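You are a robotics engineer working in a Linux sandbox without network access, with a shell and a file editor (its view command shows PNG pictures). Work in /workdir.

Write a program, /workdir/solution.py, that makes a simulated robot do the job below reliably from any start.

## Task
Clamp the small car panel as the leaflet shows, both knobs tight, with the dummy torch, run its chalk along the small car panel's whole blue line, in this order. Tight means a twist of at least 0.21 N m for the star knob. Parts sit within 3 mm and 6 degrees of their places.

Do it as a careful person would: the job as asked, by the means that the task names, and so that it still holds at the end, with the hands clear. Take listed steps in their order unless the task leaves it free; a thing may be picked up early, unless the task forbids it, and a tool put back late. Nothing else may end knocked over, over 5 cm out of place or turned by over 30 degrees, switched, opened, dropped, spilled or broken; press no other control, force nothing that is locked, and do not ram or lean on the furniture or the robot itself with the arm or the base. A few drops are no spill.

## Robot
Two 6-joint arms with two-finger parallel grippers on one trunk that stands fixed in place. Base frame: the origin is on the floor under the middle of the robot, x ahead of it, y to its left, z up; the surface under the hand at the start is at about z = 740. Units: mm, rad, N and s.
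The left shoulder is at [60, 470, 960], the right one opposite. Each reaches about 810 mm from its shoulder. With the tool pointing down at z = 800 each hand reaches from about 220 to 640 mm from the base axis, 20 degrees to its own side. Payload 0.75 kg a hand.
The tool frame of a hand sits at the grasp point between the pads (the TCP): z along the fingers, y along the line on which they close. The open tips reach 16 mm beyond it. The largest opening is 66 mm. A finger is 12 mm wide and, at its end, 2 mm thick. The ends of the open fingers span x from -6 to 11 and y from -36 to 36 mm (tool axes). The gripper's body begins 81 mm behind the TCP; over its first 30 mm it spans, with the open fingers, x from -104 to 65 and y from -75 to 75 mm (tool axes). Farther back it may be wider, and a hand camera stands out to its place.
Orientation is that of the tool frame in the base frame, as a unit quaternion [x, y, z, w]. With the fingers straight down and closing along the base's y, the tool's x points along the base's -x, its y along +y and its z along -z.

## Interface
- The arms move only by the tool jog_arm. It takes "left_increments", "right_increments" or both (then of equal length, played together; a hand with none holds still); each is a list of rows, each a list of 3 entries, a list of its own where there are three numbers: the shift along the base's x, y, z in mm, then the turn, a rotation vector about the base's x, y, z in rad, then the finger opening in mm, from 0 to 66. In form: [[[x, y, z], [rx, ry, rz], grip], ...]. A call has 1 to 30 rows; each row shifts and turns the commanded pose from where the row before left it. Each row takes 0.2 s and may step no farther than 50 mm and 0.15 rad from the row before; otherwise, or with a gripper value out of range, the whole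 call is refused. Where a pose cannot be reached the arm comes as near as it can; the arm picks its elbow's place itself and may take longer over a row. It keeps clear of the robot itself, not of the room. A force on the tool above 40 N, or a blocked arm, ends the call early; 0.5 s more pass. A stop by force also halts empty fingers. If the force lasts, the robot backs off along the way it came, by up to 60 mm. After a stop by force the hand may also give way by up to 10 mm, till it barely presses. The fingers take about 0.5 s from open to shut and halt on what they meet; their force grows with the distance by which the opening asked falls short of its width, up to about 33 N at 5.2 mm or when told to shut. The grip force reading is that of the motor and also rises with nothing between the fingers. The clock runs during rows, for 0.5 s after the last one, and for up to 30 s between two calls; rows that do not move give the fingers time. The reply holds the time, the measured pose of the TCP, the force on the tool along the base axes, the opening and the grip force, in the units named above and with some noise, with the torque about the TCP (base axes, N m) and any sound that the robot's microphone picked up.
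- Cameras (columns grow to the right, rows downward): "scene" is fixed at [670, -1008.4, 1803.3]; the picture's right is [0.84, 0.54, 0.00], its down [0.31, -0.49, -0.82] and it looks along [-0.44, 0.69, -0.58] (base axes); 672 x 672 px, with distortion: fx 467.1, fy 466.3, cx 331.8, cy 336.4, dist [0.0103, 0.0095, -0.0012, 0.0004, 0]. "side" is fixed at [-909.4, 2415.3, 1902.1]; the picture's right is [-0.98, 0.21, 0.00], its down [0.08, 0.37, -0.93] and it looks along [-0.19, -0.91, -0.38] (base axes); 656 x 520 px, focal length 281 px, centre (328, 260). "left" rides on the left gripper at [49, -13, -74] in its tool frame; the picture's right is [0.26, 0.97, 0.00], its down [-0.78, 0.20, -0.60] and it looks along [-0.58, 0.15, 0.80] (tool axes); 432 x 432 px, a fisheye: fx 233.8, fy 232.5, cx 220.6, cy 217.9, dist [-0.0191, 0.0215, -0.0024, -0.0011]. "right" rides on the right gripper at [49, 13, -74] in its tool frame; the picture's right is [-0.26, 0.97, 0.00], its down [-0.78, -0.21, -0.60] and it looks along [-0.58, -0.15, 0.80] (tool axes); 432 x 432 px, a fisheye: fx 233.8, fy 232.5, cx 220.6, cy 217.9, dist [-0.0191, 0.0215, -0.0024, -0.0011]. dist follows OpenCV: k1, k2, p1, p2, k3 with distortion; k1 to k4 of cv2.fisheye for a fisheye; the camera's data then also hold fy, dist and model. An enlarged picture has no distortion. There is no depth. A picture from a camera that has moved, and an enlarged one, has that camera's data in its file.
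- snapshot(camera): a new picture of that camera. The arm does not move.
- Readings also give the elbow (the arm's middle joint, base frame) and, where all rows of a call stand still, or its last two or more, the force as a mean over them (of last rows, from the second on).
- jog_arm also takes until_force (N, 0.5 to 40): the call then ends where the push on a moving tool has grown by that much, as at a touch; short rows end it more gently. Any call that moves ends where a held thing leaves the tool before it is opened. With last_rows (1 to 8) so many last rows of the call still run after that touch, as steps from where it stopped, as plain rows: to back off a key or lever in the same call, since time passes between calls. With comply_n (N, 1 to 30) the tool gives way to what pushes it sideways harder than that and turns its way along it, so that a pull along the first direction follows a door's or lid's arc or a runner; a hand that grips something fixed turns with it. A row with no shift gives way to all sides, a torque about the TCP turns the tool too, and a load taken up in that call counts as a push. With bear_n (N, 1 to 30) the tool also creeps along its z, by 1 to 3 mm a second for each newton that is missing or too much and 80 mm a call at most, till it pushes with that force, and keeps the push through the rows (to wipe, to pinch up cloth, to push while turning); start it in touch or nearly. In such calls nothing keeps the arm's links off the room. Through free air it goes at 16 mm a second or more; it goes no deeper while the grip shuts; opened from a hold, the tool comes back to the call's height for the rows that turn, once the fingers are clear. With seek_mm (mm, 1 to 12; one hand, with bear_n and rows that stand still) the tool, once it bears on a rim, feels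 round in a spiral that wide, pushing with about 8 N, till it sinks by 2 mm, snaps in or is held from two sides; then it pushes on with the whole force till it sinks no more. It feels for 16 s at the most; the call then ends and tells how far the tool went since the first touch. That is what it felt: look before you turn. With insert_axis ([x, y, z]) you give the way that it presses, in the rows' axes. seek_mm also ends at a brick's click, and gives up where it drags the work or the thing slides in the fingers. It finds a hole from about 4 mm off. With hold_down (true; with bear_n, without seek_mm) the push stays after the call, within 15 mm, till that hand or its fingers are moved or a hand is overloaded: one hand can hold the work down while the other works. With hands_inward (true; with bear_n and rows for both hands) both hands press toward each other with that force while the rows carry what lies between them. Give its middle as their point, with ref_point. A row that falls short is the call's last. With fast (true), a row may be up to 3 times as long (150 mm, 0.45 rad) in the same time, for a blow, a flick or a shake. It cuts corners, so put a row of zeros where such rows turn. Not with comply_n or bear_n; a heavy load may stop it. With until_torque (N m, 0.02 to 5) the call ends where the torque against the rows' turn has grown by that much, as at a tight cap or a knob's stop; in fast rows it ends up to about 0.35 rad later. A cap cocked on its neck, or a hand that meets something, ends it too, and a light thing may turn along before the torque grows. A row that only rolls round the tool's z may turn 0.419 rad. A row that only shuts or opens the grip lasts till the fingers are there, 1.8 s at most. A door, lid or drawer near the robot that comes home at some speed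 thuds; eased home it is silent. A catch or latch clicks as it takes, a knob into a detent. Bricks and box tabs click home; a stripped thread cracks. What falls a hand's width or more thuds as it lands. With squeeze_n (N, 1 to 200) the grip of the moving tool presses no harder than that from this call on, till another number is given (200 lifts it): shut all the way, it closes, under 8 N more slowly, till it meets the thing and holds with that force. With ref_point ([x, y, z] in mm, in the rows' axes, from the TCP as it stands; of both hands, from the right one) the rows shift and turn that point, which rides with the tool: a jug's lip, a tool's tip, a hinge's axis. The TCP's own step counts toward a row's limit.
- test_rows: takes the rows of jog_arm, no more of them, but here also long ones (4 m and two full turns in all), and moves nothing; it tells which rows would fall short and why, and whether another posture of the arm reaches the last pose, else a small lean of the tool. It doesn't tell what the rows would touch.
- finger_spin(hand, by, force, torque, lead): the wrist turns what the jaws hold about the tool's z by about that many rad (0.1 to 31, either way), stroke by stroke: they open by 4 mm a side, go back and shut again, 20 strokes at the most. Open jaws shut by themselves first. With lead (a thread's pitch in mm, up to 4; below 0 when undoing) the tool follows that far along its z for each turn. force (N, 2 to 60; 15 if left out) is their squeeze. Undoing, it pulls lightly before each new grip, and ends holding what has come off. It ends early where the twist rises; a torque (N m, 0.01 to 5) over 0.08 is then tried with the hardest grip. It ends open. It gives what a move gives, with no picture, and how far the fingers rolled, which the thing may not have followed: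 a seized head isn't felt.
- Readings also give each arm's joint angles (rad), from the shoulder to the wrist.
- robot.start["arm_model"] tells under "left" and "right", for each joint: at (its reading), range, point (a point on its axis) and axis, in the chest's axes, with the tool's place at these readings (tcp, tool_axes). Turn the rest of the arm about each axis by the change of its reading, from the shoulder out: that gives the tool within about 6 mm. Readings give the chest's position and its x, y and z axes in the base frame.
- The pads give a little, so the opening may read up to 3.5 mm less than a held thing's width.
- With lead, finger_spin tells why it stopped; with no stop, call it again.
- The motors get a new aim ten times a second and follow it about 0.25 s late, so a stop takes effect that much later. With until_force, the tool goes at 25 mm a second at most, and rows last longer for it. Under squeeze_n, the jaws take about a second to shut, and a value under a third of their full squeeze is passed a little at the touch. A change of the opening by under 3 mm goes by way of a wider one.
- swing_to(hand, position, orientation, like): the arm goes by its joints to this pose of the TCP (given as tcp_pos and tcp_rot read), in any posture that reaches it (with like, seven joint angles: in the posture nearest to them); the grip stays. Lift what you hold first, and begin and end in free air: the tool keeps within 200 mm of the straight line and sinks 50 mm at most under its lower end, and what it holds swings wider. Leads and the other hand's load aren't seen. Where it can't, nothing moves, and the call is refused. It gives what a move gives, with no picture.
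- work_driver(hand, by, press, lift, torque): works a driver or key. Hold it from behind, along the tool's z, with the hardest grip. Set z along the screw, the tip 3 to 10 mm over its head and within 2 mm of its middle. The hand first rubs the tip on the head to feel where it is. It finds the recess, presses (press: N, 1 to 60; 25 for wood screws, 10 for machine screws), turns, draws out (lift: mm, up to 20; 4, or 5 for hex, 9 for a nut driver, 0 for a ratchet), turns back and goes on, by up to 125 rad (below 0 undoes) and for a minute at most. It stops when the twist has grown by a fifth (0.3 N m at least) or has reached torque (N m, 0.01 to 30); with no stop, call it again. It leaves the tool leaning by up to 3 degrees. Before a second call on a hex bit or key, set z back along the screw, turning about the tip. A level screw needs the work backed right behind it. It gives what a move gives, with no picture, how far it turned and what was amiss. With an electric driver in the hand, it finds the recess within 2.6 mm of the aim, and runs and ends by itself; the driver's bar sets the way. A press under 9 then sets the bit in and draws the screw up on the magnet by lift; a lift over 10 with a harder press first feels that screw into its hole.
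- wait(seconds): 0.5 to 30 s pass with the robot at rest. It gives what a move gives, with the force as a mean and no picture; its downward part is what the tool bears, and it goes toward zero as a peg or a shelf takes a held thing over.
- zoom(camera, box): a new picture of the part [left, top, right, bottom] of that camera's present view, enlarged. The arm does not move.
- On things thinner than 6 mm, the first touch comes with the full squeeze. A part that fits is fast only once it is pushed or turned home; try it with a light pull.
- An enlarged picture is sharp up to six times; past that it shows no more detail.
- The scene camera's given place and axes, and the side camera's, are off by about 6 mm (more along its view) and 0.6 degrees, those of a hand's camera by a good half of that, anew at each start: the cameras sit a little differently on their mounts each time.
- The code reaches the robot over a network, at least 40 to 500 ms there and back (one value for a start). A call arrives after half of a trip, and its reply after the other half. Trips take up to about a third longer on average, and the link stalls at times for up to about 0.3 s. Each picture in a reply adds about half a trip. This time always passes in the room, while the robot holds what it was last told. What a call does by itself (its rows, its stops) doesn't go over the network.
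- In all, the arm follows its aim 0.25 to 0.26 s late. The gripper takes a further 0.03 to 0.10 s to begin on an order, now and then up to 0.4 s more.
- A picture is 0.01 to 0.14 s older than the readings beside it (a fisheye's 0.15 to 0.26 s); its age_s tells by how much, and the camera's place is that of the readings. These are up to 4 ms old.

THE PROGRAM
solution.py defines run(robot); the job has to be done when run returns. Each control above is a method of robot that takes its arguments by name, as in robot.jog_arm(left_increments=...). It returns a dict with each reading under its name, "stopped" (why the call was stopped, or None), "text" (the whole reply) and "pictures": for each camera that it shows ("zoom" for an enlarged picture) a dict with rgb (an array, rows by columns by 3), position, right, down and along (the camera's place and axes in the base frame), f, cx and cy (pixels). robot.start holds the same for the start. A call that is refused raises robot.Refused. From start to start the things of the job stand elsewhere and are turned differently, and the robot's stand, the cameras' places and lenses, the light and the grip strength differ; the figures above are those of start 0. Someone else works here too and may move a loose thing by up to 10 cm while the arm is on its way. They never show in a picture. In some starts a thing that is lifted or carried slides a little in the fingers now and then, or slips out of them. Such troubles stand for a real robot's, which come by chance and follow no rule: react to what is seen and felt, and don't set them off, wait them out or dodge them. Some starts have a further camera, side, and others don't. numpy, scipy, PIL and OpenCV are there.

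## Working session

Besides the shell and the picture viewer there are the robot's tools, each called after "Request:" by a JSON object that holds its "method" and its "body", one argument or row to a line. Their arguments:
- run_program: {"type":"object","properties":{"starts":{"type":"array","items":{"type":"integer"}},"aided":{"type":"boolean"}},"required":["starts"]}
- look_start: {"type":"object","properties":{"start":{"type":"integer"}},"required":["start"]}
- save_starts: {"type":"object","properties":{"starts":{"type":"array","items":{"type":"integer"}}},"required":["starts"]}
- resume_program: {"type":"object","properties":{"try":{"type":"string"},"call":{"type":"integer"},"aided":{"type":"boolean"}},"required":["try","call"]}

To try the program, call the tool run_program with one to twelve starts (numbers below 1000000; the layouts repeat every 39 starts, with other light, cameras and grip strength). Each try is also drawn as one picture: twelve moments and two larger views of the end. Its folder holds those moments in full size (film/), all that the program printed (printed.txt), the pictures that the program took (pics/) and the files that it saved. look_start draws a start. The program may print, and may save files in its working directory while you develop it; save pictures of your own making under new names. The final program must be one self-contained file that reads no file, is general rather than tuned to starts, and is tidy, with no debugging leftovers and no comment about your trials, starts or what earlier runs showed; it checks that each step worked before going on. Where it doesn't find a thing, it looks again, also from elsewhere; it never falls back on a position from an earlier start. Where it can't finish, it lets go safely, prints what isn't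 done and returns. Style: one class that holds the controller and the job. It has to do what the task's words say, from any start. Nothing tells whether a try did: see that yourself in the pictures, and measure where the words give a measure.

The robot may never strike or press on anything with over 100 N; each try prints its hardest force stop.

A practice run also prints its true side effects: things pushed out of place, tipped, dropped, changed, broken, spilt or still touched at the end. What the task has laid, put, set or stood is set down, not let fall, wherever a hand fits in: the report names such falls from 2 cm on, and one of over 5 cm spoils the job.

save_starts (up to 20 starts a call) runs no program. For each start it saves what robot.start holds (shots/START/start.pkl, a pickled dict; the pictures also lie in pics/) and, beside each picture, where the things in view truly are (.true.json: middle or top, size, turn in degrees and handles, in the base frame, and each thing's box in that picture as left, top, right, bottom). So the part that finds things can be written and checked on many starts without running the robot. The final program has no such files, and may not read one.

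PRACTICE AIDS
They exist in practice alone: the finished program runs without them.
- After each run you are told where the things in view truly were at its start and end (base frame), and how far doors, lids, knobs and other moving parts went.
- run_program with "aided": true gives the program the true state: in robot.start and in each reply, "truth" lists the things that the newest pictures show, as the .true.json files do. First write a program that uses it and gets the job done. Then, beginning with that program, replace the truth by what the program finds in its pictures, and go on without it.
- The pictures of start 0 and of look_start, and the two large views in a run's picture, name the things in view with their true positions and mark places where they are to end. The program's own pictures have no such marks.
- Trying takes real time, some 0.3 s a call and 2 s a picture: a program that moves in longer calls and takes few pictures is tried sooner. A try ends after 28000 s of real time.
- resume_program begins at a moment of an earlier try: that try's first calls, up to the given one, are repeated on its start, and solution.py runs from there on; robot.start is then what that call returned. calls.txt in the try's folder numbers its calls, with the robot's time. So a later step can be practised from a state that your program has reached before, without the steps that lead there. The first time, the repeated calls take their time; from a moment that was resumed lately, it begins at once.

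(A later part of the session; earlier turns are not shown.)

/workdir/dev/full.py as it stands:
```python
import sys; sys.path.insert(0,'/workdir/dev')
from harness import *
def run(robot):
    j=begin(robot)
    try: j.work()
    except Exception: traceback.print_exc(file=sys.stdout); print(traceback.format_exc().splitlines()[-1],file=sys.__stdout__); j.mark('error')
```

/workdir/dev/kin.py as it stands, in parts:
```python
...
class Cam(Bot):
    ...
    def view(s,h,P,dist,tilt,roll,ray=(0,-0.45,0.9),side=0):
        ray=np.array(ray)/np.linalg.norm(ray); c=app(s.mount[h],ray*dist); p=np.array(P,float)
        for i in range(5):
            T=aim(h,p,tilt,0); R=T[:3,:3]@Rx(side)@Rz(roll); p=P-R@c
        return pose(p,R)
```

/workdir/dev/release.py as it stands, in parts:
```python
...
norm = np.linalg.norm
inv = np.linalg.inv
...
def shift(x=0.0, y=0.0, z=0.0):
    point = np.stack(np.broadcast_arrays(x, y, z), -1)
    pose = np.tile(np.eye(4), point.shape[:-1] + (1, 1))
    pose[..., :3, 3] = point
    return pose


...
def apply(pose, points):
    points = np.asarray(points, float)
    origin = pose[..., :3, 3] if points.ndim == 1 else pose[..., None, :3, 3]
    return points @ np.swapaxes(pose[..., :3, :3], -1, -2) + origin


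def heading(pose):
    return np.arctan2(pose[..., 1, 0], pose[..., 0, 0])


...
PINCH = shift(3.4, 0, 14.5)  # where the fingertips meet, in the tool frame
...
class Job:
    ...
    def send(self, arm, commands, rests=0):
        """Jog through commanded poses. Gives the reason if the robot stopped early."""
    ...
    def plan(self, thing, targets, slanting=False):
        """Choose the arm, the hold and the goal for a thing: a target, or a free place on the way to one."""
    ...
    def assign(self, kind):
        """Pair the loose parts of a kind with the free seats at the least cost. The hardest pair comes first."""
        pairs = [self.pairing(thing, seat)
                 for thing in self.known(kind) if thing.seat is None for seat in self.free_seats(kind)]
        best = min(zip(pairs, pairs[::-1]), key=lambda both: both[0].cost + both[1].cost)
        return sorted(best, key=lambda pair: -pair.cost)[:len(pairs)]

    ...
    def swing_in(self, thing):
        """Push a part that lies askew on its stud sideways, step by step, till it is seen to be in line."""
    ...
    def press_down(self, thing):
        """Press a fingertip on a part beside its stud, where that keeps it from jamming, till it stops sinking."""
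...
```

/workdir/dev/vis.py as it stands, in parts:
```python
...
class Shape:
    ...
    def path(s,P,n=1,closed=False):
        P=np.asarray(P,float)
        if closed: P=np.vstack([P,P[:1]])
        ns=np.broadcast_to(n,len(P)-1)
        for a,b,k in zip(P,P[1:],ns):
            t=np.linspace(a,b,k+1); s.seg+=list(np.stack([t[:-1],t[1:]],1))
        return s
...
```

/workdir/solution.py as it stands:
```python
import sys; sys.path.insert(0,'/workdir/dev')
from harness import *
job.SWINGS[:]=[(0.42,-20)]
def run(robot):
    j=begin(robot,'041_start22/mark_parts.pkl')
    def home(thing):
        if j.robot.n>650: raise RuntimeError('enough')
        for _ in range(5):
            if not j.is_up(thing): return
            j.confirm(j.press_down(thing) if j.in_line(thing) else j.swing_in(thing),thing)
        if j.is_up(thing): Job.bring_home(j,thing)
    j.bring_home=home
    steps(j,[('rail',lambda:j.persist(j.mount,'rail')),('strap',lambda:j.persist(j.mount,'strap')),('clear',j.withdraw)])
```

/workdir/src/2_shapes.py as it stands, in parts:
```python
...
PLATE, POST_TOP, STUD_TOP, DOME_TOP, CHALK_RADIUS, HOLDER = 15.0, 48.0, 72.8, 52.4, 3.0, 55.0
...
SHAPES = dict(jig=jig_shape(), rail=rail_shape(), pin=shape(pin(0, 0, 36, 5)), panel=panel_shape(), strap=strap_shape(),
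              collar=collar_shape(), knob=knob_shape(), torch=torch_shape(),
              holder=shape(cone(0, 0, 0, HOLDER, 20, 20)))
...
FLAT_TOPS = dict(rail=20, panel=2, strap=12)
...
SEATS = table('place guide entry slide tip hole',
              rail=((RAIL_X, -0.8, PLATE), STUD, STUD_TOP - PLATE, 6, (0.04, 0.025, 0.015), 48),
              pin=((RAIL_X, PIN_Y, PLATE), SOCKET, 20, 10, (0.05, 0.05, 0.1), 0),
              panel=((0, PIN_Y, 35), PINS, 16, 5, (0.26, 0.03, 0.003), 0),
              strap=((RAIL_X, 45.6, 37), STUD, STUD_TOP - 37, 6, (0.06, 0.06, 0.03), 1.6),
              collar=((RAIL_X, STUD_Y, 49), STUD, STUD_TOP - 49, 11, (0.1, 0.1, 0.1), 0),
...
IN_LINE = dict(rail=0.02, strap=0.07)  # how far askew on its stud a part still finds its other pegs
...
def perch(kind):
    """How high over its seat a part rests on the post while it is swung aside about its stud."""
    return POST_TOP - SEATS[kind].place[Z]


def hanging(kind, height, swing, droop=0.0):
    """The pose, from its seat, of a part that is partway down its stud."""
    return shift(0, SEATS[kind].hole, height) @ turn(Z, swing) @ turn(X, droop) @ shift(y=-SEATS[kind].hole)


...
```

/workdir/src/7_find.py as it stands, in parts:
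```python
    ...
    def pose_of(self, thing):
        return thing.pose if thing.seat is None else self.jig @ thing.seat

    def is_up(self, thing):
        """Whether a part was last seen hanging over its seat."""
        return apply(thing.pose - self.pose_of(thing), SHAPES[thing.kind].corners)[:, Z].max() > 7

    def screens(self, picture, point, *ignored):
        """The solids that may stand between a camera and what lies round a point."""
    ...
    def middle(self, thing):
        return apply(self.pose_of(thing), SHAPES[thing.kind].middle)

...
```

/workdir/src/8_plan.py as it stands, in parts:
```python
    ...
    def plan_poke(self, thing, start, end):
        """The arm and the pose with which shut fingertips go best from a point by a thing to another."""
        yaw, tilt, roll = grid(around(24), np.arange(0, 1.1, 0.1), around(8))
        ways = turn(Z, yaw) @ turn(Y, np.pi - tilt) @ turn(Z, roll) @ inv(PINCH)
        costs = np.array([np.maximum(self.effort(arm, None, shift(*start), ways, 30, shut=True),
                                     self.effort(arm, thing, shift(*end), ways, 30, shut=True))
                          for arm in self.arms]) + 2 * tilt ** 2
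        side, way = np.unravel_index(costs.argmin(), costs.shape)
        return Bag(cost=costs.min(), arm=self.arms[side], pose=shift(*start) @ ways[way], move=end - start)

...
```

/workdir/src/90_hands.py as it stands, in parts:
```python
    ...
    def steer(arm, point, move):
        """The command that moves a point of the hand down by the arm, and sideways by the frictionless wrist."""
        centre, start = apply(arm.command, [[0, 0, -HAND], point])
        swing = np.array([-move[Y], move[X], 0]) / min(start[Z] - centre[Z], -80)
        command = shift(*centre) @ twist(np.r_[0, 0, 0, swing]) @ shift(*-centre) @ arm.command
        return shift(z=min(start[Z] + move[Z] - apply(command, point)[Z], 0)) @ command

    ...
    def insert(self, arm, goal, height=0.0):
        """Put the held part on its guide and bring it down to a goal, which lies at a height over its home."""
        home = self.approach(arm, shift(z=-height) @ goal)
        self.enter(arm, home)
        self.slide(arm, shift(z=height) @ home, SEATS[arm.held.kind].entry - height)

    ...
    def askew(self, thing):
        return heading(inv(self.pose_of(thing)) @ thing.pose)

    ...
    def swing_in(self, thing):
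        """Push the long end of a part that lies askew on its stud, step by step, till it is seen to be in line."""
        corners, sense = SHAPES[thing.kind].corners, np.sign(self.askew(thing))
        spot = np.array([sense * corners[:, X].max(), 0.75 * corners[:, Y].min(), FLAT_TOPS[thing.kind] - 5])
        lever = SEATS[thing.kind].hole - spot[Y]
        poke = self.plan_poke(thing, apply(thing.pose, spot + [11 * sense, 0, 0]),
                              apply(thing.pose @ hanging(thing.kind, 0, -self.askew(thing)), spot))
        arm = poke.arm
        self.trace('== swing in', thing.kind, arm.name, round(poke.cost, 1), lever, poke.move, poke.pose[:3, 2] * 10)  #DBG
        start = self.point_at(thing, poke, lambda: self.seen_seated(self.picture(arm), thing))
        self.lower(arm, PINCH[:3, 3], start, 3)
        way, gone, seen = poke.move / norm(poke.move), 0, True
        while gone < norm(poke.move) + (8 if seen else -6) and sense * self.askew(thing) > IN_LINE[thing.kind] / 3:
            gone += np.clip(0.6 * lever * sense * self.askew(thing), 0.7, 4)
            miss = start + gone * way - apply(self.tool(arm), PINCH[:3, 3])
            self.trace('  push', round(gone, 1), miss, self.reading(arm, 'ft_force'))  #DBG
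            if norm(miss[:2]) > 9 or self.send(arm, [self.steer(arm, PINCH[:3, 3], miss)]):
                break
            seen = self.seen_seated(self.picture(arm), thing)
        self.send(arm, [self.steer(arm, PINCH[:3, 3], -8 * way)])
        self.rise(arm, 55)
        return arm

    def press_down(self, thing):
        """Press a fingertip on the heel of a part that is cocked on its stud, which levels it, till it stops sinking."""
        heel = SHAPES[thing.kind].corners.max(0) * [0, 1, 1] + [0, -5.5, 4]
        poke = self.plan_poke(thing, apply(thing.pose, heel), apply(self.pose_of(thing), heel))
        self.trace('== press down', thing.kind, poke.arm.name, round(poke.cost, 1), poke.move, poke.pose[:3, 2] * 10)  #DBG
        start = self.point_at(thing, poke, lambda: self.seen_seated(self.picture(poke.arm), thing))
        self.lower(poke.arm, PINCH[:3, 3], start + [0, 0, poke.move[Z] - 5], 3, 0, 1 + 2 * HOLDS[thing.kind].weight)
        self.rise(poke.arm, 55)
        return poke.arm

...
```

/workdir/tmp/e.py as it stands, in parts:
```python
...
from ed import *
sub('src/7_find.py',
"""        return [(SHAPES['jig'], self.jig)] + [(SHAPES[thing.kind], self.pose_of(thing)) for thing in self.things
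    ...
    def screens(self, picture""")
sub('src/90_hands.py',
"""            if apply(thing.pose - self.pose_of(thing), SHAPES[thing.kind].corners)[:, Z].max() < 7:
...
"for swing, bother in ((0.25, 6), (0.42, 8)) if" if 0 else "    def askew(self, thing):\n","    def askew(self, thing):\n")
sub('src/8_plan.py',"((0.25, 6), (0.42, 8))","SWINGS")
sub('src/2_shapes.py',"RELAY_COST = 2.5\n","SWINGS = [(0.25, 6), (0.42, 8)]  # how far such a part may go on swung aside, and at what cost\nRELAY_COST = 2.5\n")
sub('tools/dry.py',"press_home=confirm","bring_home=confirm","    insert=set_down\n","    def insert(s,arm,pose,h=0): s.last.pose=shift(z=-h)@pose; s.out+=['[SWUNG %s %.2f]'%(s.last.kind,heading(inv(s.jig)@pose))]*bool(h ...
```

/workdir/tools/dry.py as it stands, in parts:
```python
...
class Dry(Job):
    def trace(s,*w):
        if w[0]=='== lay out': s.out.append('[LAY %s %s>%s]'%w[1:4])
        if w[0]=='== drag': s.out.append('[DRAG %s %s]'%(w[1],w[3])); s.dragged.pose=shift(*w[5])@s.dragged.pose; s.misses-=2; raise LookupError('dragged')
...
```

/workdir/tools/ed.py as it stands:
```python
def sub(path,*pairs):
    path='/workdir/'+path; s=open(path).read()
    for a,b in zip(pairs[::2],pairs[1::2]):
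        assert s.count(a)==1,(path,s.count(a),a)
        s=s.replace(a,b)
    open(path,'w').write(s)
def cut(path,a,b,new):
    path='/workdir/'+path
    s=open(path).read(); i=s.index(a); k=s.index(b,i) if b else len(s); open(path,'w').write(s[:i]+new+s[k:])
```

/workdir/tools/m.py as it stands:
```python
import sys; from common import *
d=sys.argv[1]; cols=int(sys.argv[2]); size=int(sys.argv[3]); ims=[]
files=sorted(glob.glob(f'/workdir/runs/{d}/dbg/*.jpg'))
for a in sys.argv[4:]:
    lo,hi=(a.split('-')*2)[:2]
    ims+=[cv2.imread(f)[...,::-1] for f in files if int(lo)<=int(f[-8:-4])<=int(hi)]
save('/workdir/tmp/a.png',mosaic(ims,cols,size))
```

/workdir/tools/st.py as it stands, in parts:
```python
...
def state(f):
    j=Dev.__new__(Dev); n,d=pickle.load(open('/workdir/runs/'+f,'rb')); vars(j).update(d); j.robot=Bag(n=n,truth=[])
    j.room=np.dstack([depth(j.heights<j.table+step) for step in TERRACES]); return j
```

```bash
cd /workdir; grep -vE "lower|route|hover|held|locate|push|gripped" runs/043_start22/log.txt | cut -c1-110 | head -120
```

```text
resume: time 130.9 saved 130.9
61 131 == plan rail left 4.0 tilt -23 [-0.0, 0.0, -0.0] [431.  299.  743.5] 0 [460.   0. 755.] False
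89 181 == plan rail right 0.5 tilt 41 [0.0, -0.0, -0.0] [460.2   0.8 755. ] 0 [567.1 -25.3 790.2] True
112 215 guide 0.64 46 [-0.3  1.4  0.2] jig 0.79 [2.  2.6 0.2]
128 236 inserted rail [-0.6  1.3 58.6] [-0.7 -0.1 -0.1] entry 57.8
140 250 inserted rail [ 1.  -1.3 58.2] [-0.8  0.2  0. ] entry 57.8
155 267 inserted rail [-0.6  1.4 58.6] [-0.6 -0.6  0.1] entry 57.8
169 283 inserted rail [ 1.2 -3.5 50.4] [-2.6 -0.2 -0.5] entry 57.8
178 292 inserted rail [ 1.7 -1.4 -0.9] [ 1.4 -0.5 -0.4] entry 57.8
181 296 inspect rail 0.87 [-17.    7.5  26.5   4.5  -1.5 -24.3]
181 296 == swing in rail right 0.4 114.75 [ 53.9 -26.5   0.4] [ 2.8  2.8 -9.2]
183 300 inspect rail 0.77 [-17.9   6.8  27.6   5.7  -0.5 -23.9]
191 309 inspect rail 0.69 [-15.5   6.1  24.7   4.6  -0.2 -25.1]
193 311 inspect rail 0.7 [-16.1   6.4  26.4   5.2  -0.5 -24.8]
195 313 inspect rail 0.7 [-16.3   5.8  27.9   5.7  -0.  -21.7]
197 315 inspect rail 0.72 [-13.9   4.8  26.5   4.9  -0.2 -20. ]
199 317 inspect rail 0.73 [-11.6   4.   26.2   5.   -0.2 -17.6]
201 320 inspect rail 0.71 [-10.5   3.3  26.2   5.3  -0.2 -15.3]
203 322 inspect rail 0.67 [ -9.    3.   26.3   5.   -0.1 -13.9]
205 324 inspect rail 0.65 [ -7.4   2.   26.2   5.1   0.2 -11.1]
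207 326 inspect rail 0.67 [-5.2  2.  26.2  4.9  0.2 -9.4]
209 328 inspect rail 0.66 [-3.6  1.7 26.3  4.7 -0.  -7.4]
211 330 inspect rail 0.67 [-2.5  1.  26.4  4.5  0.5 -5.2]
213 333 inspect rail 0.68 [-0.2  0.8 26.3  4.5  0.5 -2.8]
215 335 inspect rail 0.7 [ 1.1  0.6 26.3  4.5  0.8 -1.3]
217 337 inspect rail 0.67 [ 2.3  0.4 26.1  4.5  1.  -1.1]
219 339 inspect rail 0.68 [ 2.6  0.8 26.4  4.4  0.8 -0.1]
222 344 inspect rail 0.82 [ 1.4  0.9 26.2  4.9  0.3  0.1]
222 344 == press down rail left 3.8 [ -1.4   1.7 -33.2] [ 2.8 -4.9 -8.3]
226 357 inspect rail 0.77 [ 1.  -1.1 24.7  5.4  0.6  0.2]
262 397 inspect rail 0.74 [ 0.6 -1.1  2.2 -0.5 -0.1  0. ]
262 397 == plan rail left 0.8 tilt -4 [0.0, -0.0, 0.0] [448.6 371.7 745.8] 0 [364.   -5.4 790.2] True
280 426 guide 0.44 28 [ 0.3  0.  -0.3] jig 0.54 [-0. -0.  0.]
292 439 inserted rail [ 0.4  0.9 51.2] [-1.4 -0.2  0.1] entry 57.8
300 447 inserted rail [ 0.9  1.1 -1.3] [ 1.8 -0.5  0.7] entry 57.8
303 451 inspect rail 0.89 [-17.3   6.5  25.5   4.8  -0.9 -23.3]
303 451 == swing in rail right 0.1 114.75 [ 52.2 -25.   -0.3] [  0.5   0.9 -10. ]
307 464 inspect rail 0.78 [-17.6   5.5  25.6   5.3  -0.4 -23.4]
315 473 inspect rail 0.7 [-17.4   5.6  25.7   5.7  -0.5 -23.2]
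317 475 inspect rail 0.7 [-17.3   5.8  25.9   5.6  -0.5 -23.3]
319 477 inspect rail 0.7 [-16.9   5.3  25.8   5.4  -0.3 -22.2]
321 479 inspect rail 0.74 [-15.3   4.1  25.7   5.3   0.  -18.4]
323 482 inspect rail 0.76 [-12.6   3.2  24.4   4.8  -0.1 -16.9]
325 484 inspect rail 0.76 [-12.3   3.   25.6   5.4  -0.3 -15.4]
327 486 inspect rail 0.76 [ -9.9   2.3  25.6   5.5  -0.1 -12.5]
329 489 inspect rail 0.76 [ -8.9   2.   25.5   5.5   0.2 -10.7]
331 491 inspect rail 0.76 [-6.6  1.3 24.3  4.8  0.1 -9.2]
333 493 inspect rail 0.73 [-5.5  1.1 25.7  5.3  0.2 -6.9]
335 496 inspect rail 0.73 [-2.9  0.5 25.6  5.   0.4 -4.2]
337 498 inspect rail 0.72 [-1.3  0.1 24.2  4.3  0.5 -1.9]
339 500 inspect rail 0.72 [-0.6 -0.1 24.1  4.4  0.4 -1.6]
341 502 inspect rail 0.73 [ 0.5 -0.  24.2  4.6  0.7 -0.5]
343 504 inspect rail 0.71 [ 2.2 -0.4 24.2  4.5  0.6  0.7]
346 509 inspect rail 0.86 [ 0.3  0.2 25.9  5.8  0.5  1.4]
346 509 == swing in rail right 0.1 114.75 [-13.8   0.7   0.2] [ -0.7   0.7 -10. ]
348 514 inspect rail 0.79 [-0.5  1.6 25.5  5.7  5.4  1. ]
356 523 inspect rail 0.71 [ 2.   1.2 25.8  4.8  0.8  0.5]
358 526 inspect rail 0.69 [ 1.8  0.7 25.6  4.8  0.5  0.6]
360 528 inspect rail 0.7 [ 1.5  0.9 25.7  4.8  0.9  0.7]
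362 530 inspect rail 0.7 [ 2.1  0.4 26.7  5.3  0.9  0.4]
364 533 inspect rail 0.71 [ 1.9  0.8 25.6  4.9  0.8  0.5]
366 535 inspect rail 0.69 [ 2.1  0.5 27.   5.4  0.8  0.1]
369 540 inspect rail 0.73 [-1.2  5.  19.3  4.2  3.5  0.8]
371 546 inspect rail 0.9 [ 0.9  0.4 24.1  4.7  0.5  0.6]
371 546 == press down rail left 1.1 [ -0.3   1.9 -30.8] [ -0.  -1. -10.]
375 561 inspect rail 0.76 [-0.4 -0.1 25.3  4.4  1.8  0.5]
400 589 inspect rail 0.59 [ 5.2  3.8  7.   2.  -8.7 -1.7]
402 594 inspect rail 0.87 [ 0.3 -0.9  0.2  0.2 -0.9 -0.4]
403 596 MARK rail real 678 cpu 52
403 596 == plan strap right 1.8 tilt 45 [0.0, 0.0, 0.0] [ 385.  -306.5  744.8] 0 [590.   15.  790.2] True
427 638 guide 0.69 8 [1.2 2.4 0. ] jig 0.77 [2.7 1.8 0.1]
439 654 inserted strap [-0.4  1.4 37.4] [-1.3 -1.1  0. ] entry 35.8
450 667 inserted strap [ 0.2 -1.7 37.3] [-2.7 -0.7 -0.3] entry 35.8
462 680 inserted strap [ 0.2  4.4 37. ] [-1.  -1.   0.3] entry 35.8
473 692 inserted strap [-0.5 -5.3 30.6] [-2.5 -0.2 -0.6] entry 35.8
480 699 inserted strap [ 0.2 -4.   0.5] [-1.  -0.1 -0.4] entry 35.8
483 704 inspect strap 0.59 [  3.5   3.5   9.2   1.4  -1.2 -26.1]
483 704 == swing in strap right 1.2 32.725 [ 21.7 -15.8   0.3] [ 4.6  4.6 -7.6]
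485 707 inspect strap 0.73 [  1.5  -0.1   6.1   5.5  -0.4 -27.4]
494 718 inspect strap 0.59 [ -1.7  -2.9   5.9   1.8   0.8 -28.3]
496 720 inspect strap 0.63 [ -2.1  -2.5   5.9   1.7   0.8 -27. ]
498 722 inspect strap 0.47 [ -2.1  -2.6   5.9   1.9   1.2 -27. ]
500 723 inspect strap 0.44 [ -3.9  -1.8   6.2   1.5   1.5 -23.2]
503 728 inspect strap 0.62 [  1.   -1.6   5.4   1.4   0.6 -26.4]
503 728 == plan strap right 0.2 tilt 18 [-0.0, 0.0, 0.0] [ 420.  -192.   738.6] 0 [387.   34.9 790.2] True
524 757 guide 0.65 45 [-0.   0.5 -0.3] jig 0.75 [ 0.6 -0.2 -0.1]
534 769 inserted strap [ 0.2 -0.4 30.5] [-0.8 -0.  -0. ] entry 35.8
541 776 inserted strap [ 0.6  0.9 -1.8] [ 0.5 -0.1 -0.2] entry 35.8
544 780 inspect strap 0.7 [  0.1  -0.3   7.8   2.9  -2.5 -24.5]
544 780 == swing in strap right 0.1 32.725 [ 21.2 -14.7   0.5] [ 0.5  1.9 -9.8]
546 784 inspect strap 0.78 [  0.   -0.8   5.4   4.   -1.4 -25. ]
556 797 inspect strap 0.52 [ -1.2  -0.5   6.    5.3   0.4 -22.5]
558 799 inspect strap 0.53 [ -2.4  -0.3   5.8   4.    1.7 -21.1]
560 801 inspect strap 0.5 [ -2.4  -0.6   5.9   3.    2.2 -21.1]
562 803 inspect strap 0.37 [ -4.6  -3.6  10.    2.    0.9 -19.1]
565 808 inspect strap 0.77 [  0.3  -1.1   5.5   3.3  -1.7 -20.5]
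565 808 == swing in strap right 0.1 32.725 [ 20.  -12.2   0.2] [ 0.5  1.9 -9.8]
567 811 inspect strap 0.72 [  0.3  -1.    5.5   4.   -0.9 -20.7]
576 821 inspect strap 0.5 [ -1.9  -1.4   6.1   1.9   1.6 -17.9]
578 823 inspect strap 0.46 [ -2.5  -1.5   5.9   1.3   1.7 -16.9]
580 825 inspect strap 0.46 [ -1.7  -1.2   5.9   2.7   0.9 -17.6]
582 827 inspect strap 0.49 [ -1.4  -2.    6.    0.8   0.4 -15.1]
585 832 inspect strap 0.72 [ -0.3  -1.    5.8   3.4   0.3 -15. ]
585 832 == swing in strap left 0.1 32.725 [17.9 -8.9 -0.5] [-0.  -2.  -9.8]
589 844 inspect strap 0.82 [  0.8  -0.1   5.6   6.3  -0.6 -14.7]
598 854 inspect strap 0.77 [  0.1   0.4   6.8   5.9   0.5 -15.4]
600 856 inspect strap 0.8 [  1.1   0.4   6.1   7.3   0.1 -13.7]
602 858 inspect strap 0.77 [ 0.7  0.1  6.7  6.5  1.5 -6.9]
604 860 inspect strap 0.77 [ 0.9 -0.6 -0.7  1.1 -0.9  0.7]
607 865 inspect strap 0.84 [ 0.6 -0.4 -0.1  1.9 -1.2  1. ]
608 867 MARK strap real 1097 cpu 76
611 874 MARK clear real 1104 cpu 76
```

```bash
cd /workdir && sh tools/r.sh 043_start22 488 606 'push' 100; python3 tools/m.py 043_start22 4 420 494-503 556-565 598-604; grep -n "PINCH" src/1_geom.py
```

```text
492 717   push 4.0 [ 4.  -3.4  0.2] [-2.3 -3.   1.5]
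494 718   push 8.0 [ 4.  -1.6  2.4] [-3.  -3.   2.3]
496 720   push 12.0 [ 3.6 -0.9  2.1] [-4.6 -4.7  2.1]
498 722   push 16.0 [ 4.7 -5.7  0.1] [-2.4 -1.8  1.2]
500 723   push 20.0 [ 7.  -8.  -0.4] [-1.6  0.6  1. ]
554 796   push 4.0 [3.9 0.3 3.3] [-2.5 -3.9  0.6]
556 797   push 8.0 [ 4.3 -2.1  3.2] [-1.2 -2.6  1.5]
558 799   push 12.0 [ 3.6 -3.2  3.6] [-0.5 -2.   1.4]
560 801   push 16.0 [ 5.3 -5.   3.6] [-2.1 -0.9  2. ]
562 803   push 20.0 [ 7.4 -5.5  3.8] [-0.8  3.1  2.9]
574 820   push 4.0 [5.7 0.8 3.3] [-2.1 -4.1  0.8]
576 821   push 8.0 [ 3.4 -1.7  4.2] [-1.9 -4.6  0.7]
578 823   push 12.0 [ 3.  -2.3  4.5] [-2.8 -4.3  0.6]
580 825   push 16.0 [ 6.4 -4.3  4.6] [-3.  -4.3  0.9]
582 827   push 20.0 [ 8.1 -4.7  4.6] [-2.7 -4.2  0.4]
596 853   push 4.0 [ 3.4 -1.8 -0.7] [ 0.5 -1.   1.8]
598 854   push 8.0 [ 5.4 -4.2  4.1] [-1.9  2.5  1.5]
600 856   push 12.0 [ 4.2 -2.   3. ] [-2.7  2.6  1.1]
602 858   push 14.3 [ 2.6 -0.4  2.5] [-2.6  1.1  1.2]
94:PINCH = shift(3.4, 0, 14.5)  # where the fingertips meet, in the tool frame
```

View /workdir/tmp/a.png

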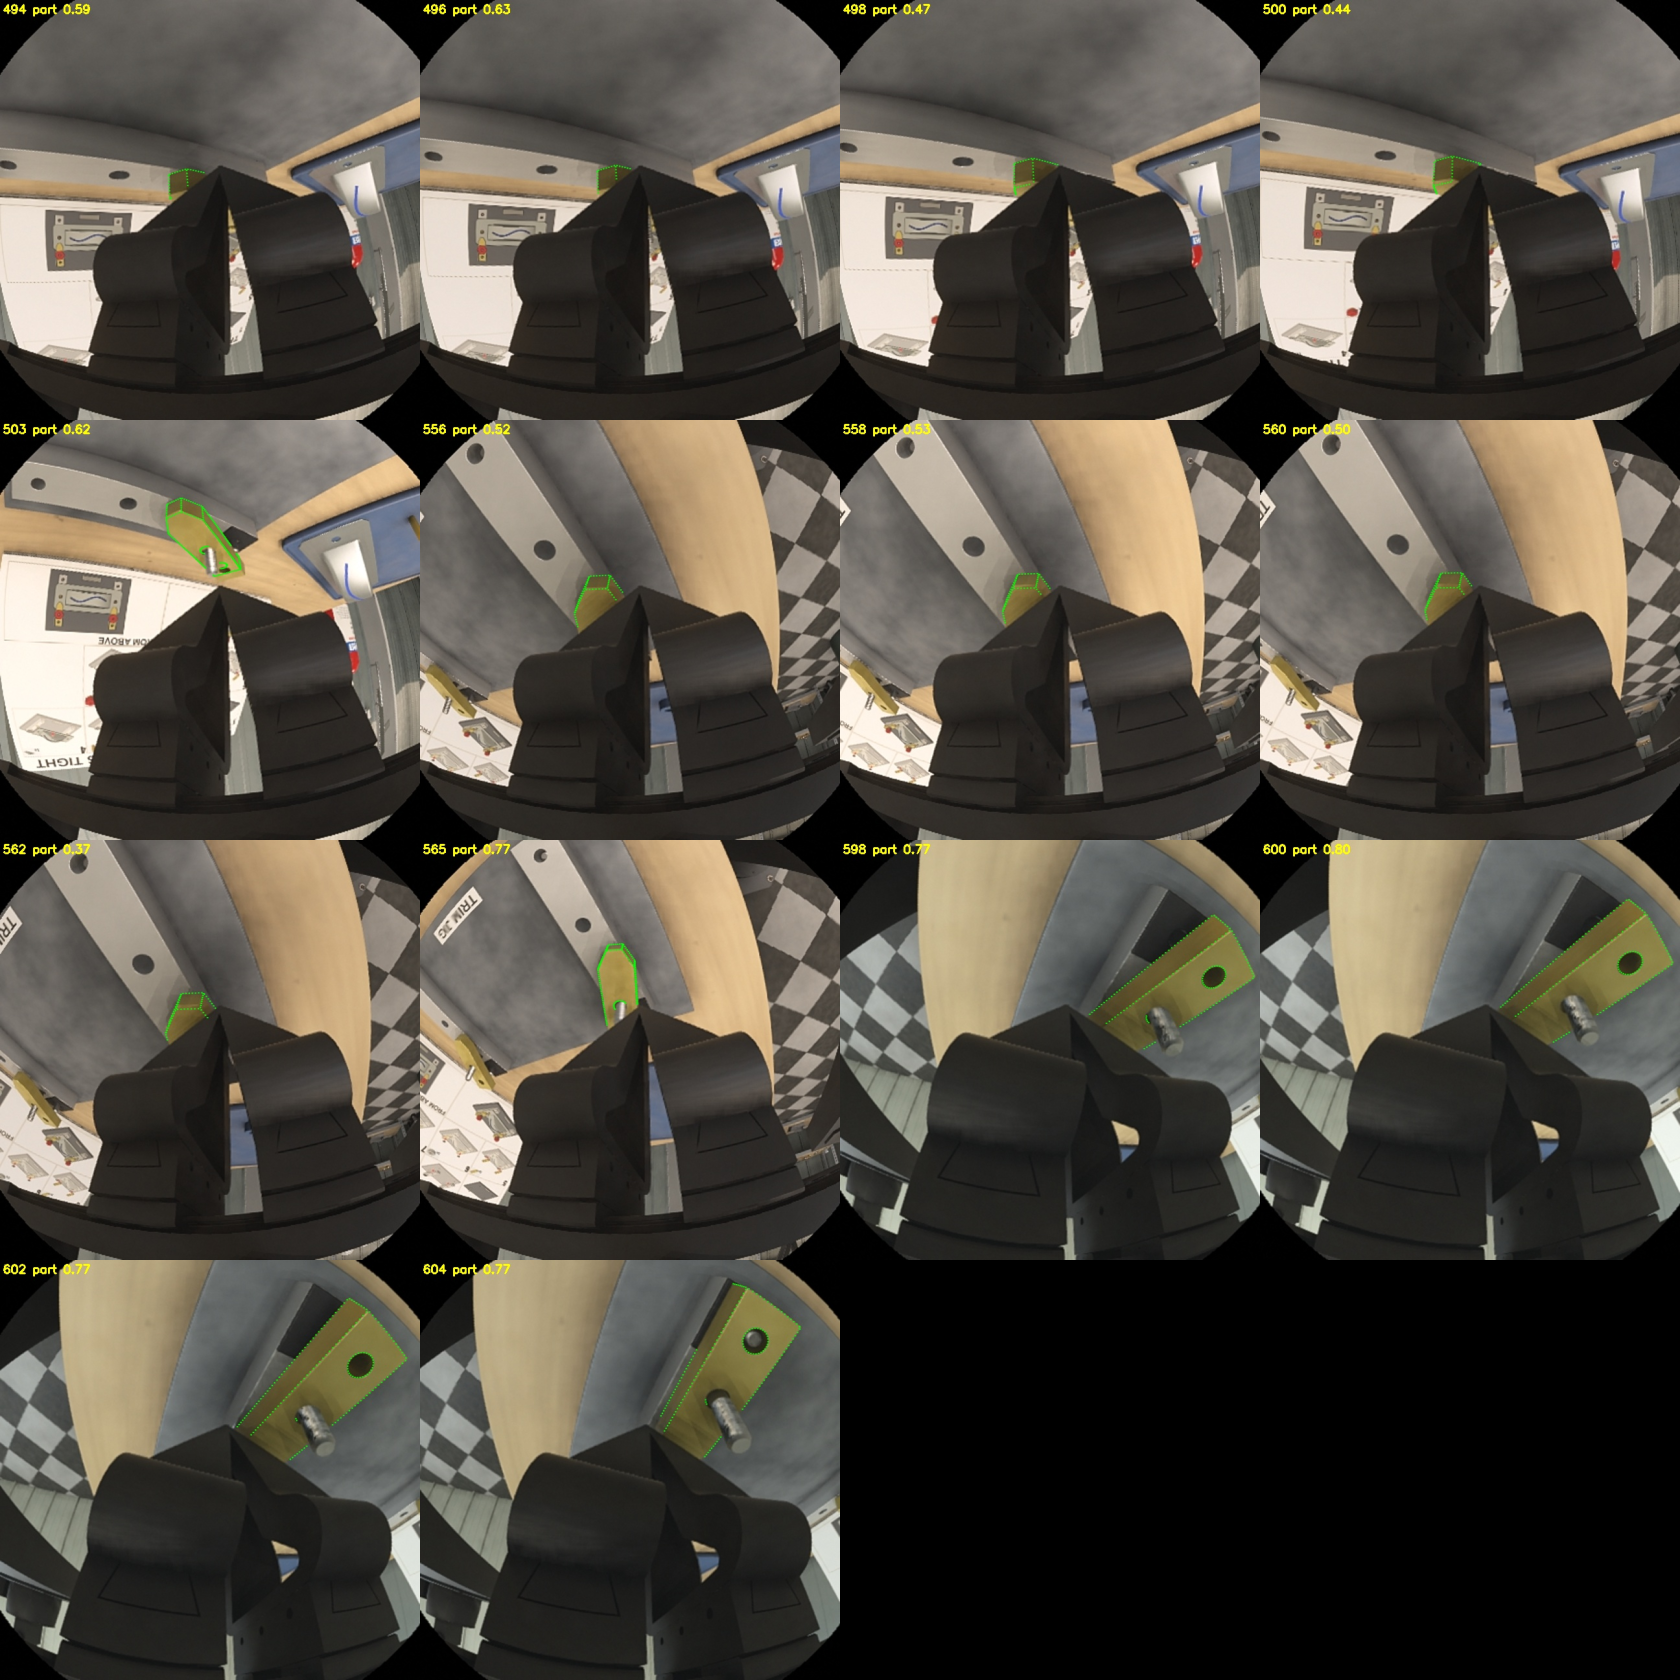

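```bash
cd /workdir && cat > tmp/e1.py <<'EOF'
import sys; sys.path.insert(0,'tools')
from ed import *
f='src/90_hands.py'
cut(f,'        """Push the long end','        arm = poke.arm\n        self.trace(\'== swing','''        """Push an end of a part that lies askew on its stud, step by step, till it is seen to be in line."""
        corners, hole, sense = SHAPES[thing.kind].corners, SEATS[thing.kind].hole, np.sign(self.askew(thing))
        aligned, pokes = thing.pose @ hanging(thing.kind, 0, -self.askew(thing)), []
        for y in (0.7 * corners[:, Y].min(), hole + 32):
            side = sense * np.sign(hole - y)
            spot = np.array([side * corners[:, X].max(), y, FLAT_TOPS[thing.kind] - 4])
            start = apply(thing.pose, spot + [11 * side, 0, 0])
            pokes.append((self.plan_poke(thing, start, apply(aligned, spot)), abs(y - hole)))
        poke, lever = min(pokes, key=lambda option: option[0].cost + 100 / option[1])
''')
sub(f,'''        way, gone, seen = poke.move / norm(poke.move), 0, True
        while gone < norm(poke.move) + (8 if seen else -6) and sense''','''        way, gone, seen = poke.move / norm(poke.move), 0, True
        while gone < norm(poke.move) + (10 if seen else -4) and sense''',
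'''            if norm(miss[:2]) > 9 or self.send(arm, [self.steer(arm, PINCH[:3, 3], miss)]):
                break
            seen''','''            if norm(miss[:2]) > 15 or self.send(arm, [self.steer(arm, PINCH[:3, 3], miss / max(norm(miss) / 5, 1))]):
                break
            seen''',
'''of a part that is cocked on its stud, which levels it, till it stops sinking."""''','''of a part cocked on its stud, which levels it, till it stops sinking."""''')
sub('src/8_plan.py','''        """The arm and the pose with which shut fingertips go best from a point by a thing to another."""
''','''        """The arm and the pose with which shut fingertips go best between two points, with a thing in view."""
''','''                          for arm in self.arms]) + 2 * tilt ** 2
''','''                          for arm in self.arms]) + 2 * tilt ** 2
        costs += 1.5 - 1.5 * np.tanh(ways[:, :2, X] @ (self.middle(thing) - start)[:2] / 25)
''')
sub('src/7_find.py','''        """Whether a part was last seen hanging over its seat."""
        return apply(thing.pose - self.pose_of(thing), SHAPES[thing.kind].corners)[:, Z].max() > 7
''','''        """Whether a part was last seen hanging over its seat."""
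        rise = apply(thing.pose - self.pose_of(thing), SHAPES[thing.kind].corners)[:, Z].max()
        return rise > 7 or thing.kind in IN_LINE and abs(self.askew(thing)) > 0.15
''')
sub('src/2_shapes.py','return POST_TOP - SEATS[kind].place[Z]','return POST_TOP - 2 - SEATS[kind].place[Z]')
EOF
python3 tmp/e1.py && sh build.sh && sh release.sh; awk 'length>120' dev/release.py; python3 tools/lint.py; cat tools/dry.py | head -60; cat tools/st.py; cat tools/sm.py
```

```text
2167 dev/release.py
# the whole job's planning without a robot, on surveyed maps; with a seed, the small parts are scattered anew
from sv import *
class Dry(Job):
    def trace(s,*w):
        if w[0]=='== lay out': s.out.append('[LAY %s %s>%s]'%w[1:4])
        if w[0]=='== drag': s.out.append('[DRAG %s %s]'%(w[1],w[3])); s.dragged.pose=shift(*w[5])@s.dragged.pose; s.misses-=2; raise LookupError('dragged')
    def drag(s,t): s.dragged=t; Job.drag(s,t)
    def recover(s,k): pass
    def pick(s,p):
        if np.isinf(p.cost): s.bad=p.thing; raise RuntimeError(p.thing.kind.upper()+'!!%s'%p.thing.pose[:2,3].round())
        s.n+=1; s.last=p.thing; s.misses=0
        if p.cost>9: s.out.append('%s:%s%.0f/%.0f%s'%(p.thing.kind[:2],p.arm.name[0].upper(),np.degrees(-np.arcsin(p.hold[2,0])),p.cost,'' if p.direct else '>'))
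    def set_down(s,arm,pose): s.last.pose=pose
    def insert(s,arm,pose,h=0): s.last.pose=shift(z=-h)@pose; s.out+=['[SWUNG %s %.2f]'%(s.last.kind,heading(inv(s.jig)@pose))]*bool(h)
    def confirm(s,*a): pass
    bring_home=confirm
def load(run):
    j=Dry.__new__(Dry); vars(j).update(pickle.load(open('/workdir/runs/%s/new_survey.pkl'%run,'rb'))[1]); j.out=[]; j.n=0; j.misses=0; j.surveyed=True
    j.room=np.dstack([depth(j.heights<j.table+step) for step in TERRACES]); return j
def tries(f,*a):
    for _ in range(6):
        try: return f(*a)
        except LookupError as e:
            if type(e) is not LookupError: raise
    raise RuntimeError('LOOP!!')
def play(j):
    for k in MOUNTED[:0:-1]:
        try: tries(j.lay_out,k)
        except RuntimeError as e: j.out.append(str(e))
    for k in MOUNTED:
        try: tries(j.mount,k)
        except RuntimeError as e:
            j.out.append(str(e))
            for t in j.known(k):
                if t.seat is None: t.seat=j.free_seats(k)[0]; t.pose=j.jig@t.seat
    for k in j.known('knob'):
        try: j.plan_stroke(k)
        except RuntimeError: j.out.append('STROKE!!')
    c=j.plan_chalk(j.known('torch')[0],j.jig@shift(*SEATS['panel'].place)@shift(z=DOME_TOP)).cost-7; j.out+=['ch%.0f'%c]*int(c>9)
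def scatter(j,rng):
    for a in j.arms: a.shoulder=a.shoulder+np.r_[rng.uniform(-6,6,2),0]
    for t in j.things:
        if t.kind not in('pin','strap','collar','knob'): continue
        room=np.minimum(j.elbow_room(t,np.dstack([MAP_X,MAP_Y,j.ground])),depth(j.bench)-5)*~j.footprints(j.solids()[:1],0)
        for _ in range(5000):
            p=np.r_[rng.uniform(280,780),rng.uniform(-100,600) if t.kind=='pin' else rng.uniform(-480,30)]
            pose=shift(*p,j.ground[cell_of(p)])@turn(Z,rng.uniform(0,6.3))
            if min(norm(p-a.shoulder[:2]) for a in j.arms)<732 and room[cell_of(apply(pose,SHAPES[t.kind].edges[:,0]))].min()>6: t.pose=pose; break
def one(a):
    run,seed=a; j=load(run); t=time.time()
    if seed: scatter(j,np.random.default_rng([seed,int(run.split('start')[1])]))
    play(j); print(run,seed,'%.0fs'%(time.time()-t),'picks',j.n,*j.out,flush=True)
if __name__=='__main__':
    from multiprocessing import Pool
    Pool(2).map(one,[(r,s) for s in eval(sys.argv[1]) for r in sys.argv[2:]],1)
import sys; sys.path.insert(0,'/workdir/dev')
from harness import *
np.set_printoptions(precision=1,suppress=True,linewidth=220)
def state(f):
    j=Dev.__new__(Dev); n,d=pickle.load(open('/workdir/runs/'+f,'rb')); vars(j).update(d); j.robot=Bag(n=n,truth=[])
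    j.room=np.dstack([depth(j.heights<j.table+step) for step in TERRACES]); return j
# one line per run: plan (arm, tilt/cost) and heights after each peck
import sys,re,glob
for d in sorted(glob.glob('/workdir/runs/%s_*'%sys.argv[1]),key=lambda d:int(d.split('start')[1])):
    o=[d.split('start')[1]+':']
    for l in open(d+'/log.txt'):
        w=l.split(); b=re.findall(r'\[([^\]]*)\]',l)
        if '== plan' in l: o.append('| %s%s%s/%s%s'%(w[4][:3],w[5][0].upper(),w[8],w[6],'>' if w[-1]=='False' else ''))
        elif 'inserted' in l: o.append('%.0f'%float(b[0].split()[2]))
        elif ' inspect ' in l and b:
            v=[float(x) for x in b[0].split()]
            if float(w[4])<.55 or max(map(abs,v[:3]))>3: o.append('INSPECT %s %s'%(w[4],v[:3]))
        elif ' guide ' in l and float(w[3])<.5: o.append('GUIDE'+w[3])
        elif 'STOP' in l: o.append('STOP'+w[0])
        elif 'tight:' in l: o.append('| tight '+' '.join(w[3:]))
        elif 'chalked' in l and w[0].isdigit(): o.append('blue%d'%w[4].count('.'))
        elif 'again' in l or 'Error' in l and 'raise' not in l or l.startswith(('Not','Done')): o.append('{%s}'%l.strip()[:60])
        if w and w[0].isdigit(): last=w[1]
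    print(*o,'t='+last)Traceback (most recent call last):
  File "/workdir/tools/lint.py", line 2, in <module>
    src=open(sys.argv[1]).read(); T=ast.parse(src)
             ~~~~~~~~^^^
IndexError: list index out of range
```

```bash
cd /workdir && python3 tools/lint.py dev/release.py; head -5 runs/043_start22/calls.txt | cut -c1-300; cat > tmp/t.py <<'EOF'
import sys; sys.path.insert(0,'tools')
from st import *
j=state('038_start22/mark_panel.pkl')
t0=time.time(); pair=j.assign('strap')[0]; print(pair.cost,pair.perch,time.time()-t0)
p=j.plan(pair.thing,pair.targets); print(p.cost,p.arm.name,p.direct,heading(inv(j.jig)@p.goal))
t=pair.thing; t.seat=pair.seat
j.point_at=lambda *a: 1/0
for g in pair.targets:
    t.pose=g; q=j.plan(t,j.pose_of(t)[None]); print('reseat',q.cost,q.direct)
    try: j.swing_in(t)
    except ZeroDivisionError: pass
t.pose=j.pose_of(t)@shift(z=8)
try: j.press_down(t)
except ZeroDivisionError: pass
EOF
python3 tmp/t.py
```

```text
unused globals ['run']
unused methods ['__init__']
unknown self set() set never read []
shift shadows {'x', 'y'}
inverse shadows {'x', 'y'}
hand_balls shadows {'x', 'y'}
circle shadows {'x', 'y'}
edge shadows {'piece'}
ring shadows {'x', 'y'}
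cone shadows {'x', 'y'}
prism shadows {'x', 'y', 'piece'}
shape shadows {'kind'}
jig_shape shadows {'x', 'y'}
pin shadows {'x'}
blue_line shadows {'x'}
dome shadows {'x', 'y'}
table shadows {'kind'}
grips shadows {'kind'}
spins shadows {'kind'}
lobes shadows {'kind'}
perch shadows {'kind'}
hanging shadows {'kind'}
hangs shadows {'kind'}
attitudes shadows {'kind'}
stance_of shadows {'kind'}
gape shadows {'kind'}
project shadows {'x', 'y'}
contours shadows {'x', 'y'}
patch shadows {'x', 'y'}
picture shadows {'box'}
new_thing shadows {'kind'}
spot shadows {'x', 'y'}
proposals shadows {'kind'}
search shadows {'kind'}
known shadows {'kind'}
missing shadows {'kind'}
free_seats shadows {'x', 'kind'}
take_stock shadows {'kind'}
foresee shadows {'kind'}
pairing shadows {'kind'}
assign shadows {'kind'}
free_places shadows {'x', 'y'}
sweep shadows {'x', 'y'}
follow_clue shadows {'kind'}
recover shadows {'kind'}
check_hold shadows {'kind'}
measure shadows {'kind'}
lay_out shadows {'kind'}
swing_in shadows {'y'}
mount shadows {'kind'}
work shadows {'kind'}
lines 2167 long []
1 2.0 s swing_to
2 3.5 s swing_to
3 5.3 s jog_arm
4 5.6 s snapshot
5 7.9 s jog_arm
14.092187233243754 9.0 10.457263946533203
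4.092187233243754 right True -0.25
reseat inf True
358 555 == swing in strap left 2.7 30.65 [17.1 -8.3  0. ] [ 4.6 -4.6 -7.6]
reseat inf True
358 555 == swing in strap left 1.8 32.0 [18.8  4.9  0. ] [ 2.8 -4.9 -8.3]
358 555 == press down strap left 3.6 [ 0.  0. -8.] [ 4.9 -2.8 -8.3]
```

```bash
cd /workdir && cp -r src src_044 && cp dev/full.py solution.py
```

```text
(no output)
```

Request:
{"method": "run_program", "body": {
  "starts": [61,24,25]
}}

```text
start 61: the program ran to its end; ended at 2013 s after 1309 calls; force stops 0; side effects: none; picture: runs/044_start61/film.png
truly, at the start (base frame, mm): trim jig middle [490.0, -24.0, 777.0], turned -6.0 degrees; jig rail middle [456.0, 370.0, 756.0], turned -104.0 degrees; locating pin middle [379.0, 348.0, 763.0], turned -14.0 degrees; jig rail middle [438.0, 297.0, 756.0], turned -104.0 degrees; locating pin middle [463.0, 204.0, 763.0], turned -14.0 degrees; small car panel middle [583.0, 266.0, 771.0], turned -104.0 degrees; jig strap middle [390.0, -309.0, 751.0], turned 1.0 degrees; jig strap middle [427.0, -195.0, 746.0], turned -51.0 degrees; thrust collar middle [600.0, -198.0, 744.0], turned 34.0 degrees; thrust collar middle [511.0, -396.0, 749.0], turned -65.0 degrees; star knob middle [314.0, -339.0, 751.0], turned 73.0 degrees; star knob middle [663.0, -309.0, 751.0], turned -120.0 degrees; dummy torch middle [554.0, -375.0, 810.0], turned -90.0 degrees; blue clamp tray middle [470.0, -335.0, 772.0], turned -90.0 degrees; blue panel tray middle [486.0, 290.0, 749.0], turned -104.0 degrees
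truly, at the end (base frame, mm): trim jig middle [490.0, -24.0, 777.0], turned -6.0 degrees; jig rail middle [389.0, -15.0, 766.0], turned -6.0 degrees; locating pin middle [591.0, -48.0, 773.0], turned -84.0 degrees; jig rail middle [592.0, -34.0, 766.0], turned -6.0 degrees; locating pin middle [388.0, -29.0, 773.0], turned -63.0 degrees; small car panel middle [490.0, -39.0, 801.0], turned -6.0 degrees; jig strap middle [597.0, 11.0, 783.0], turned -4.0 degrees; jig strap middle [394.0, 32.0, 783.0], turned -6.0 degrees; thrust collar middle [393.0, 33.0, 793.0], turned 109.0 degrees; thrust collar middle [597.0, 14.0, 793.0], turned -73.0 degrees; star knob middle [393.0, 33.0, 808.0], turned 134.0 degrees; star knob middle [596.0, 13.0, 808.0], turned -64.0 degrees; dummy torch middle [556.0, -374.0, 810.0], turned -98.0 degrees; blue clamp tray middle [470.0, -335.0, 772.0], turned -90.0 degrees; black hose middle [408.0, -695.0, 744.0]; blue panel tray middle [486.0, 290.0, 749.0], turned -104.0 degrees

start 24: the program ran to its end; ended at 1488 s after 1095 calls; force stops 0; side effects: none; picture: runs/044_start24/film.png
truly, at the start (base frame, mm): trim jig middle [453.0, 54.0, 777.0], turned -87.0 degrees; jig rail middle [371.0, 446.0, 756.0], turned -89.0 degrees; jig rail middle [372.0, 371.0, 756.0], turned -89.0 degrees; locating pin middle [275.0, 16.0, 758.0], turned -13.0 degrees; small car panel middle [520.0, 377.0, 771.0], turned -89.0 degrees; jig strap middle [461.0, -205.0, 751.0], turned 130.0 degrees; jig strap middle [277.0, -373.0, 746.0], turned -176.0 degrees; thrust collar middle [472.0, -303.0, 749.0], turned -33.0 degrees; star knob middle [302.0, -35.0, 751.0], turned 68.0 degrees; star knob middle [611.0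, 31.0, 751.0], turned 4.0 degrees; dummy torch middle [560.0, -281.0, 810.0], turned -71.0 degrees; blue clamp tray middle [468.0, -271.0, 772.0], turned -71.0 degrees; blue panel tray middle [420.0, 376.0, 749.0], turned -89.0 degrees; black plug middle [493.0, -545.0, 749.0], turned -90.0 degrees; black hose middle [358.0, -595.0, 744.0]
truly, at the end (base frame, mm): trim jig middle [453.0, 54.0, 777.0], turned -87.0 degrees; jig rail middle [457.0, -48.0, 766.0], turned -87.0 degrees; locating pin middle [433.0, 155.0, 773.0], turned 12.0 degrees; jig rail middle [447.0, 155.0, 766.0], turned -87.0 degrees; locating pin middle [444.0, -48.0, 773.0], turned -100.0 degrees; small car panel middle [439.0, 54.0, 801.0], turned 93.0 degrees; jig strap middle [504.0, -45.0, 783.0], turned -90.0 degrees; jig strap middle [494.0, 158.0, 783.0], turned -86.0 degrees; thrust collar middle [504.0, -46.0, 793.0], turned -110.0 degrees; thrust collar middle [496.0, 158.0, 793.0], turned -18.0 degrees; star knob middle [505.0, -46.0, 808.0], turned 84.0 degrees; star knob middle [495.0, 158.0, 808.0], turned -64.0 degrees; dummy torch middle [562.0, -283.0, 810.0], turned -73.0 degrees; black hose middle [358.0, -595.0, 744.0]; blue panel tray middle [420.0, 376.0, 749.0], turned -89.0 degrees; black plug middle [493.0, -545.0, 749.0], turned -90.0 degrees
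truly, parts that move: brown carton left bottom flap turns from 90 (shut) to 0 (open) degrees: 0 at the start, 0 to 0 on the way, 0 at the end; brown carton left wall turns from 90 (shut) to 0 (open) degrees: 2 at the start, 2 to 2 on the way, 2 at the end; brown carton left top flap turns from 90 (shut) to 0 (open) degrees: 0 at the start, 0 to 0 on the way, 0 at the end

start 25: the program ran to its end; ended at 1747 s after 1222 calls; force stops 0; side effects: none; picture: runs/044_start25/film.png
truly, at the start (base frame, mm): trim jig middle [466.0, -105.0, 777.0], turned -95.0 degrees; jig rail middle [387.0, 285.0, 756.0], turned -90.0 degrees; locating pin middle [506.0, 390.0, 758.0], turned -93.0 degrees; jig rail middle [387.0, 210.0, 756.0], turned -90.0 degrees; locating pin middle [642.0, 122.0, 758.0], turned 0.0 degrees; small car panel middle [535.0, 215.0, 771.0], turned -90.0 degrees; jig strap middle [418.0, -336.0, 751.0], turned 145.0 degrees; jig strap middle [269.0, -405.0, 746.0], turned -174.0 degrees; thrust collar middle [302.0, -237.0, 744.0], turned 59.0 degrees; thrust collar middle [599.0, -492.0, 744.0], turned 149.0 degrees; star knob middle [326.0, -439.0, 756.0], turned 107.0 degrees; star knob middle [353.0, -552.0, 751.0], turned -67.0 degrees; dummy torch middle [504.0, -424.0, 810.0], turned -90.0 degrees; blue clamp tray middle [420.0, -385.0, 772.0], turned -90.0 degrees; blue panel tray middle [435.0, 215.0, 749.0], turned -90.0 degrees
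truly, at the end (base frame, mm): trim jig middle [466.0, -105.0, 777.0], turned -95.0 degrees; jig rail middle [457.0, -206.0, 766.0], turned -94.0 degrees; locating pin middle [460.0, -2.0, 773.0], turned -141.0 degrees; jig rail middle [474.0, -3.0, 766.0], turned -95.0 degrees; locating pin middle [443.0, -206.0, 773.0], turned -140.0 degrees; small car panel middle [451.0, -105.0, 801.0], turned -95.0 degrees; jig strap middle [520.0, -7.0, 783.0], turned -94.0 degrees; jig strap middle [503.0, -210.0, 783.0], turned -95.0 degrees; thrust collar middle [504.0, -210.0, 793.0], turned -74.0 degrees; thrust collar middle [521.0, -6.0, 793.0], turned 62.0 degrees; star knob middle [504.0, -210.0, 808.0], turned -59.0 degrees; star knob middle [521.0, -7.0, 808.0], turned -107.0 degrees; dummy torch middle [505.0, -424.0, 810.0], turned -92.0 degrees; blue clamp tray middle [420.0, -385.0, 772.0], turned -90.0 degrees; black hose middle [358.0, -745.0, 744.0]; blue panel tray middle [435.0, 215.0, 749.0], turned -90.0 degrees
```

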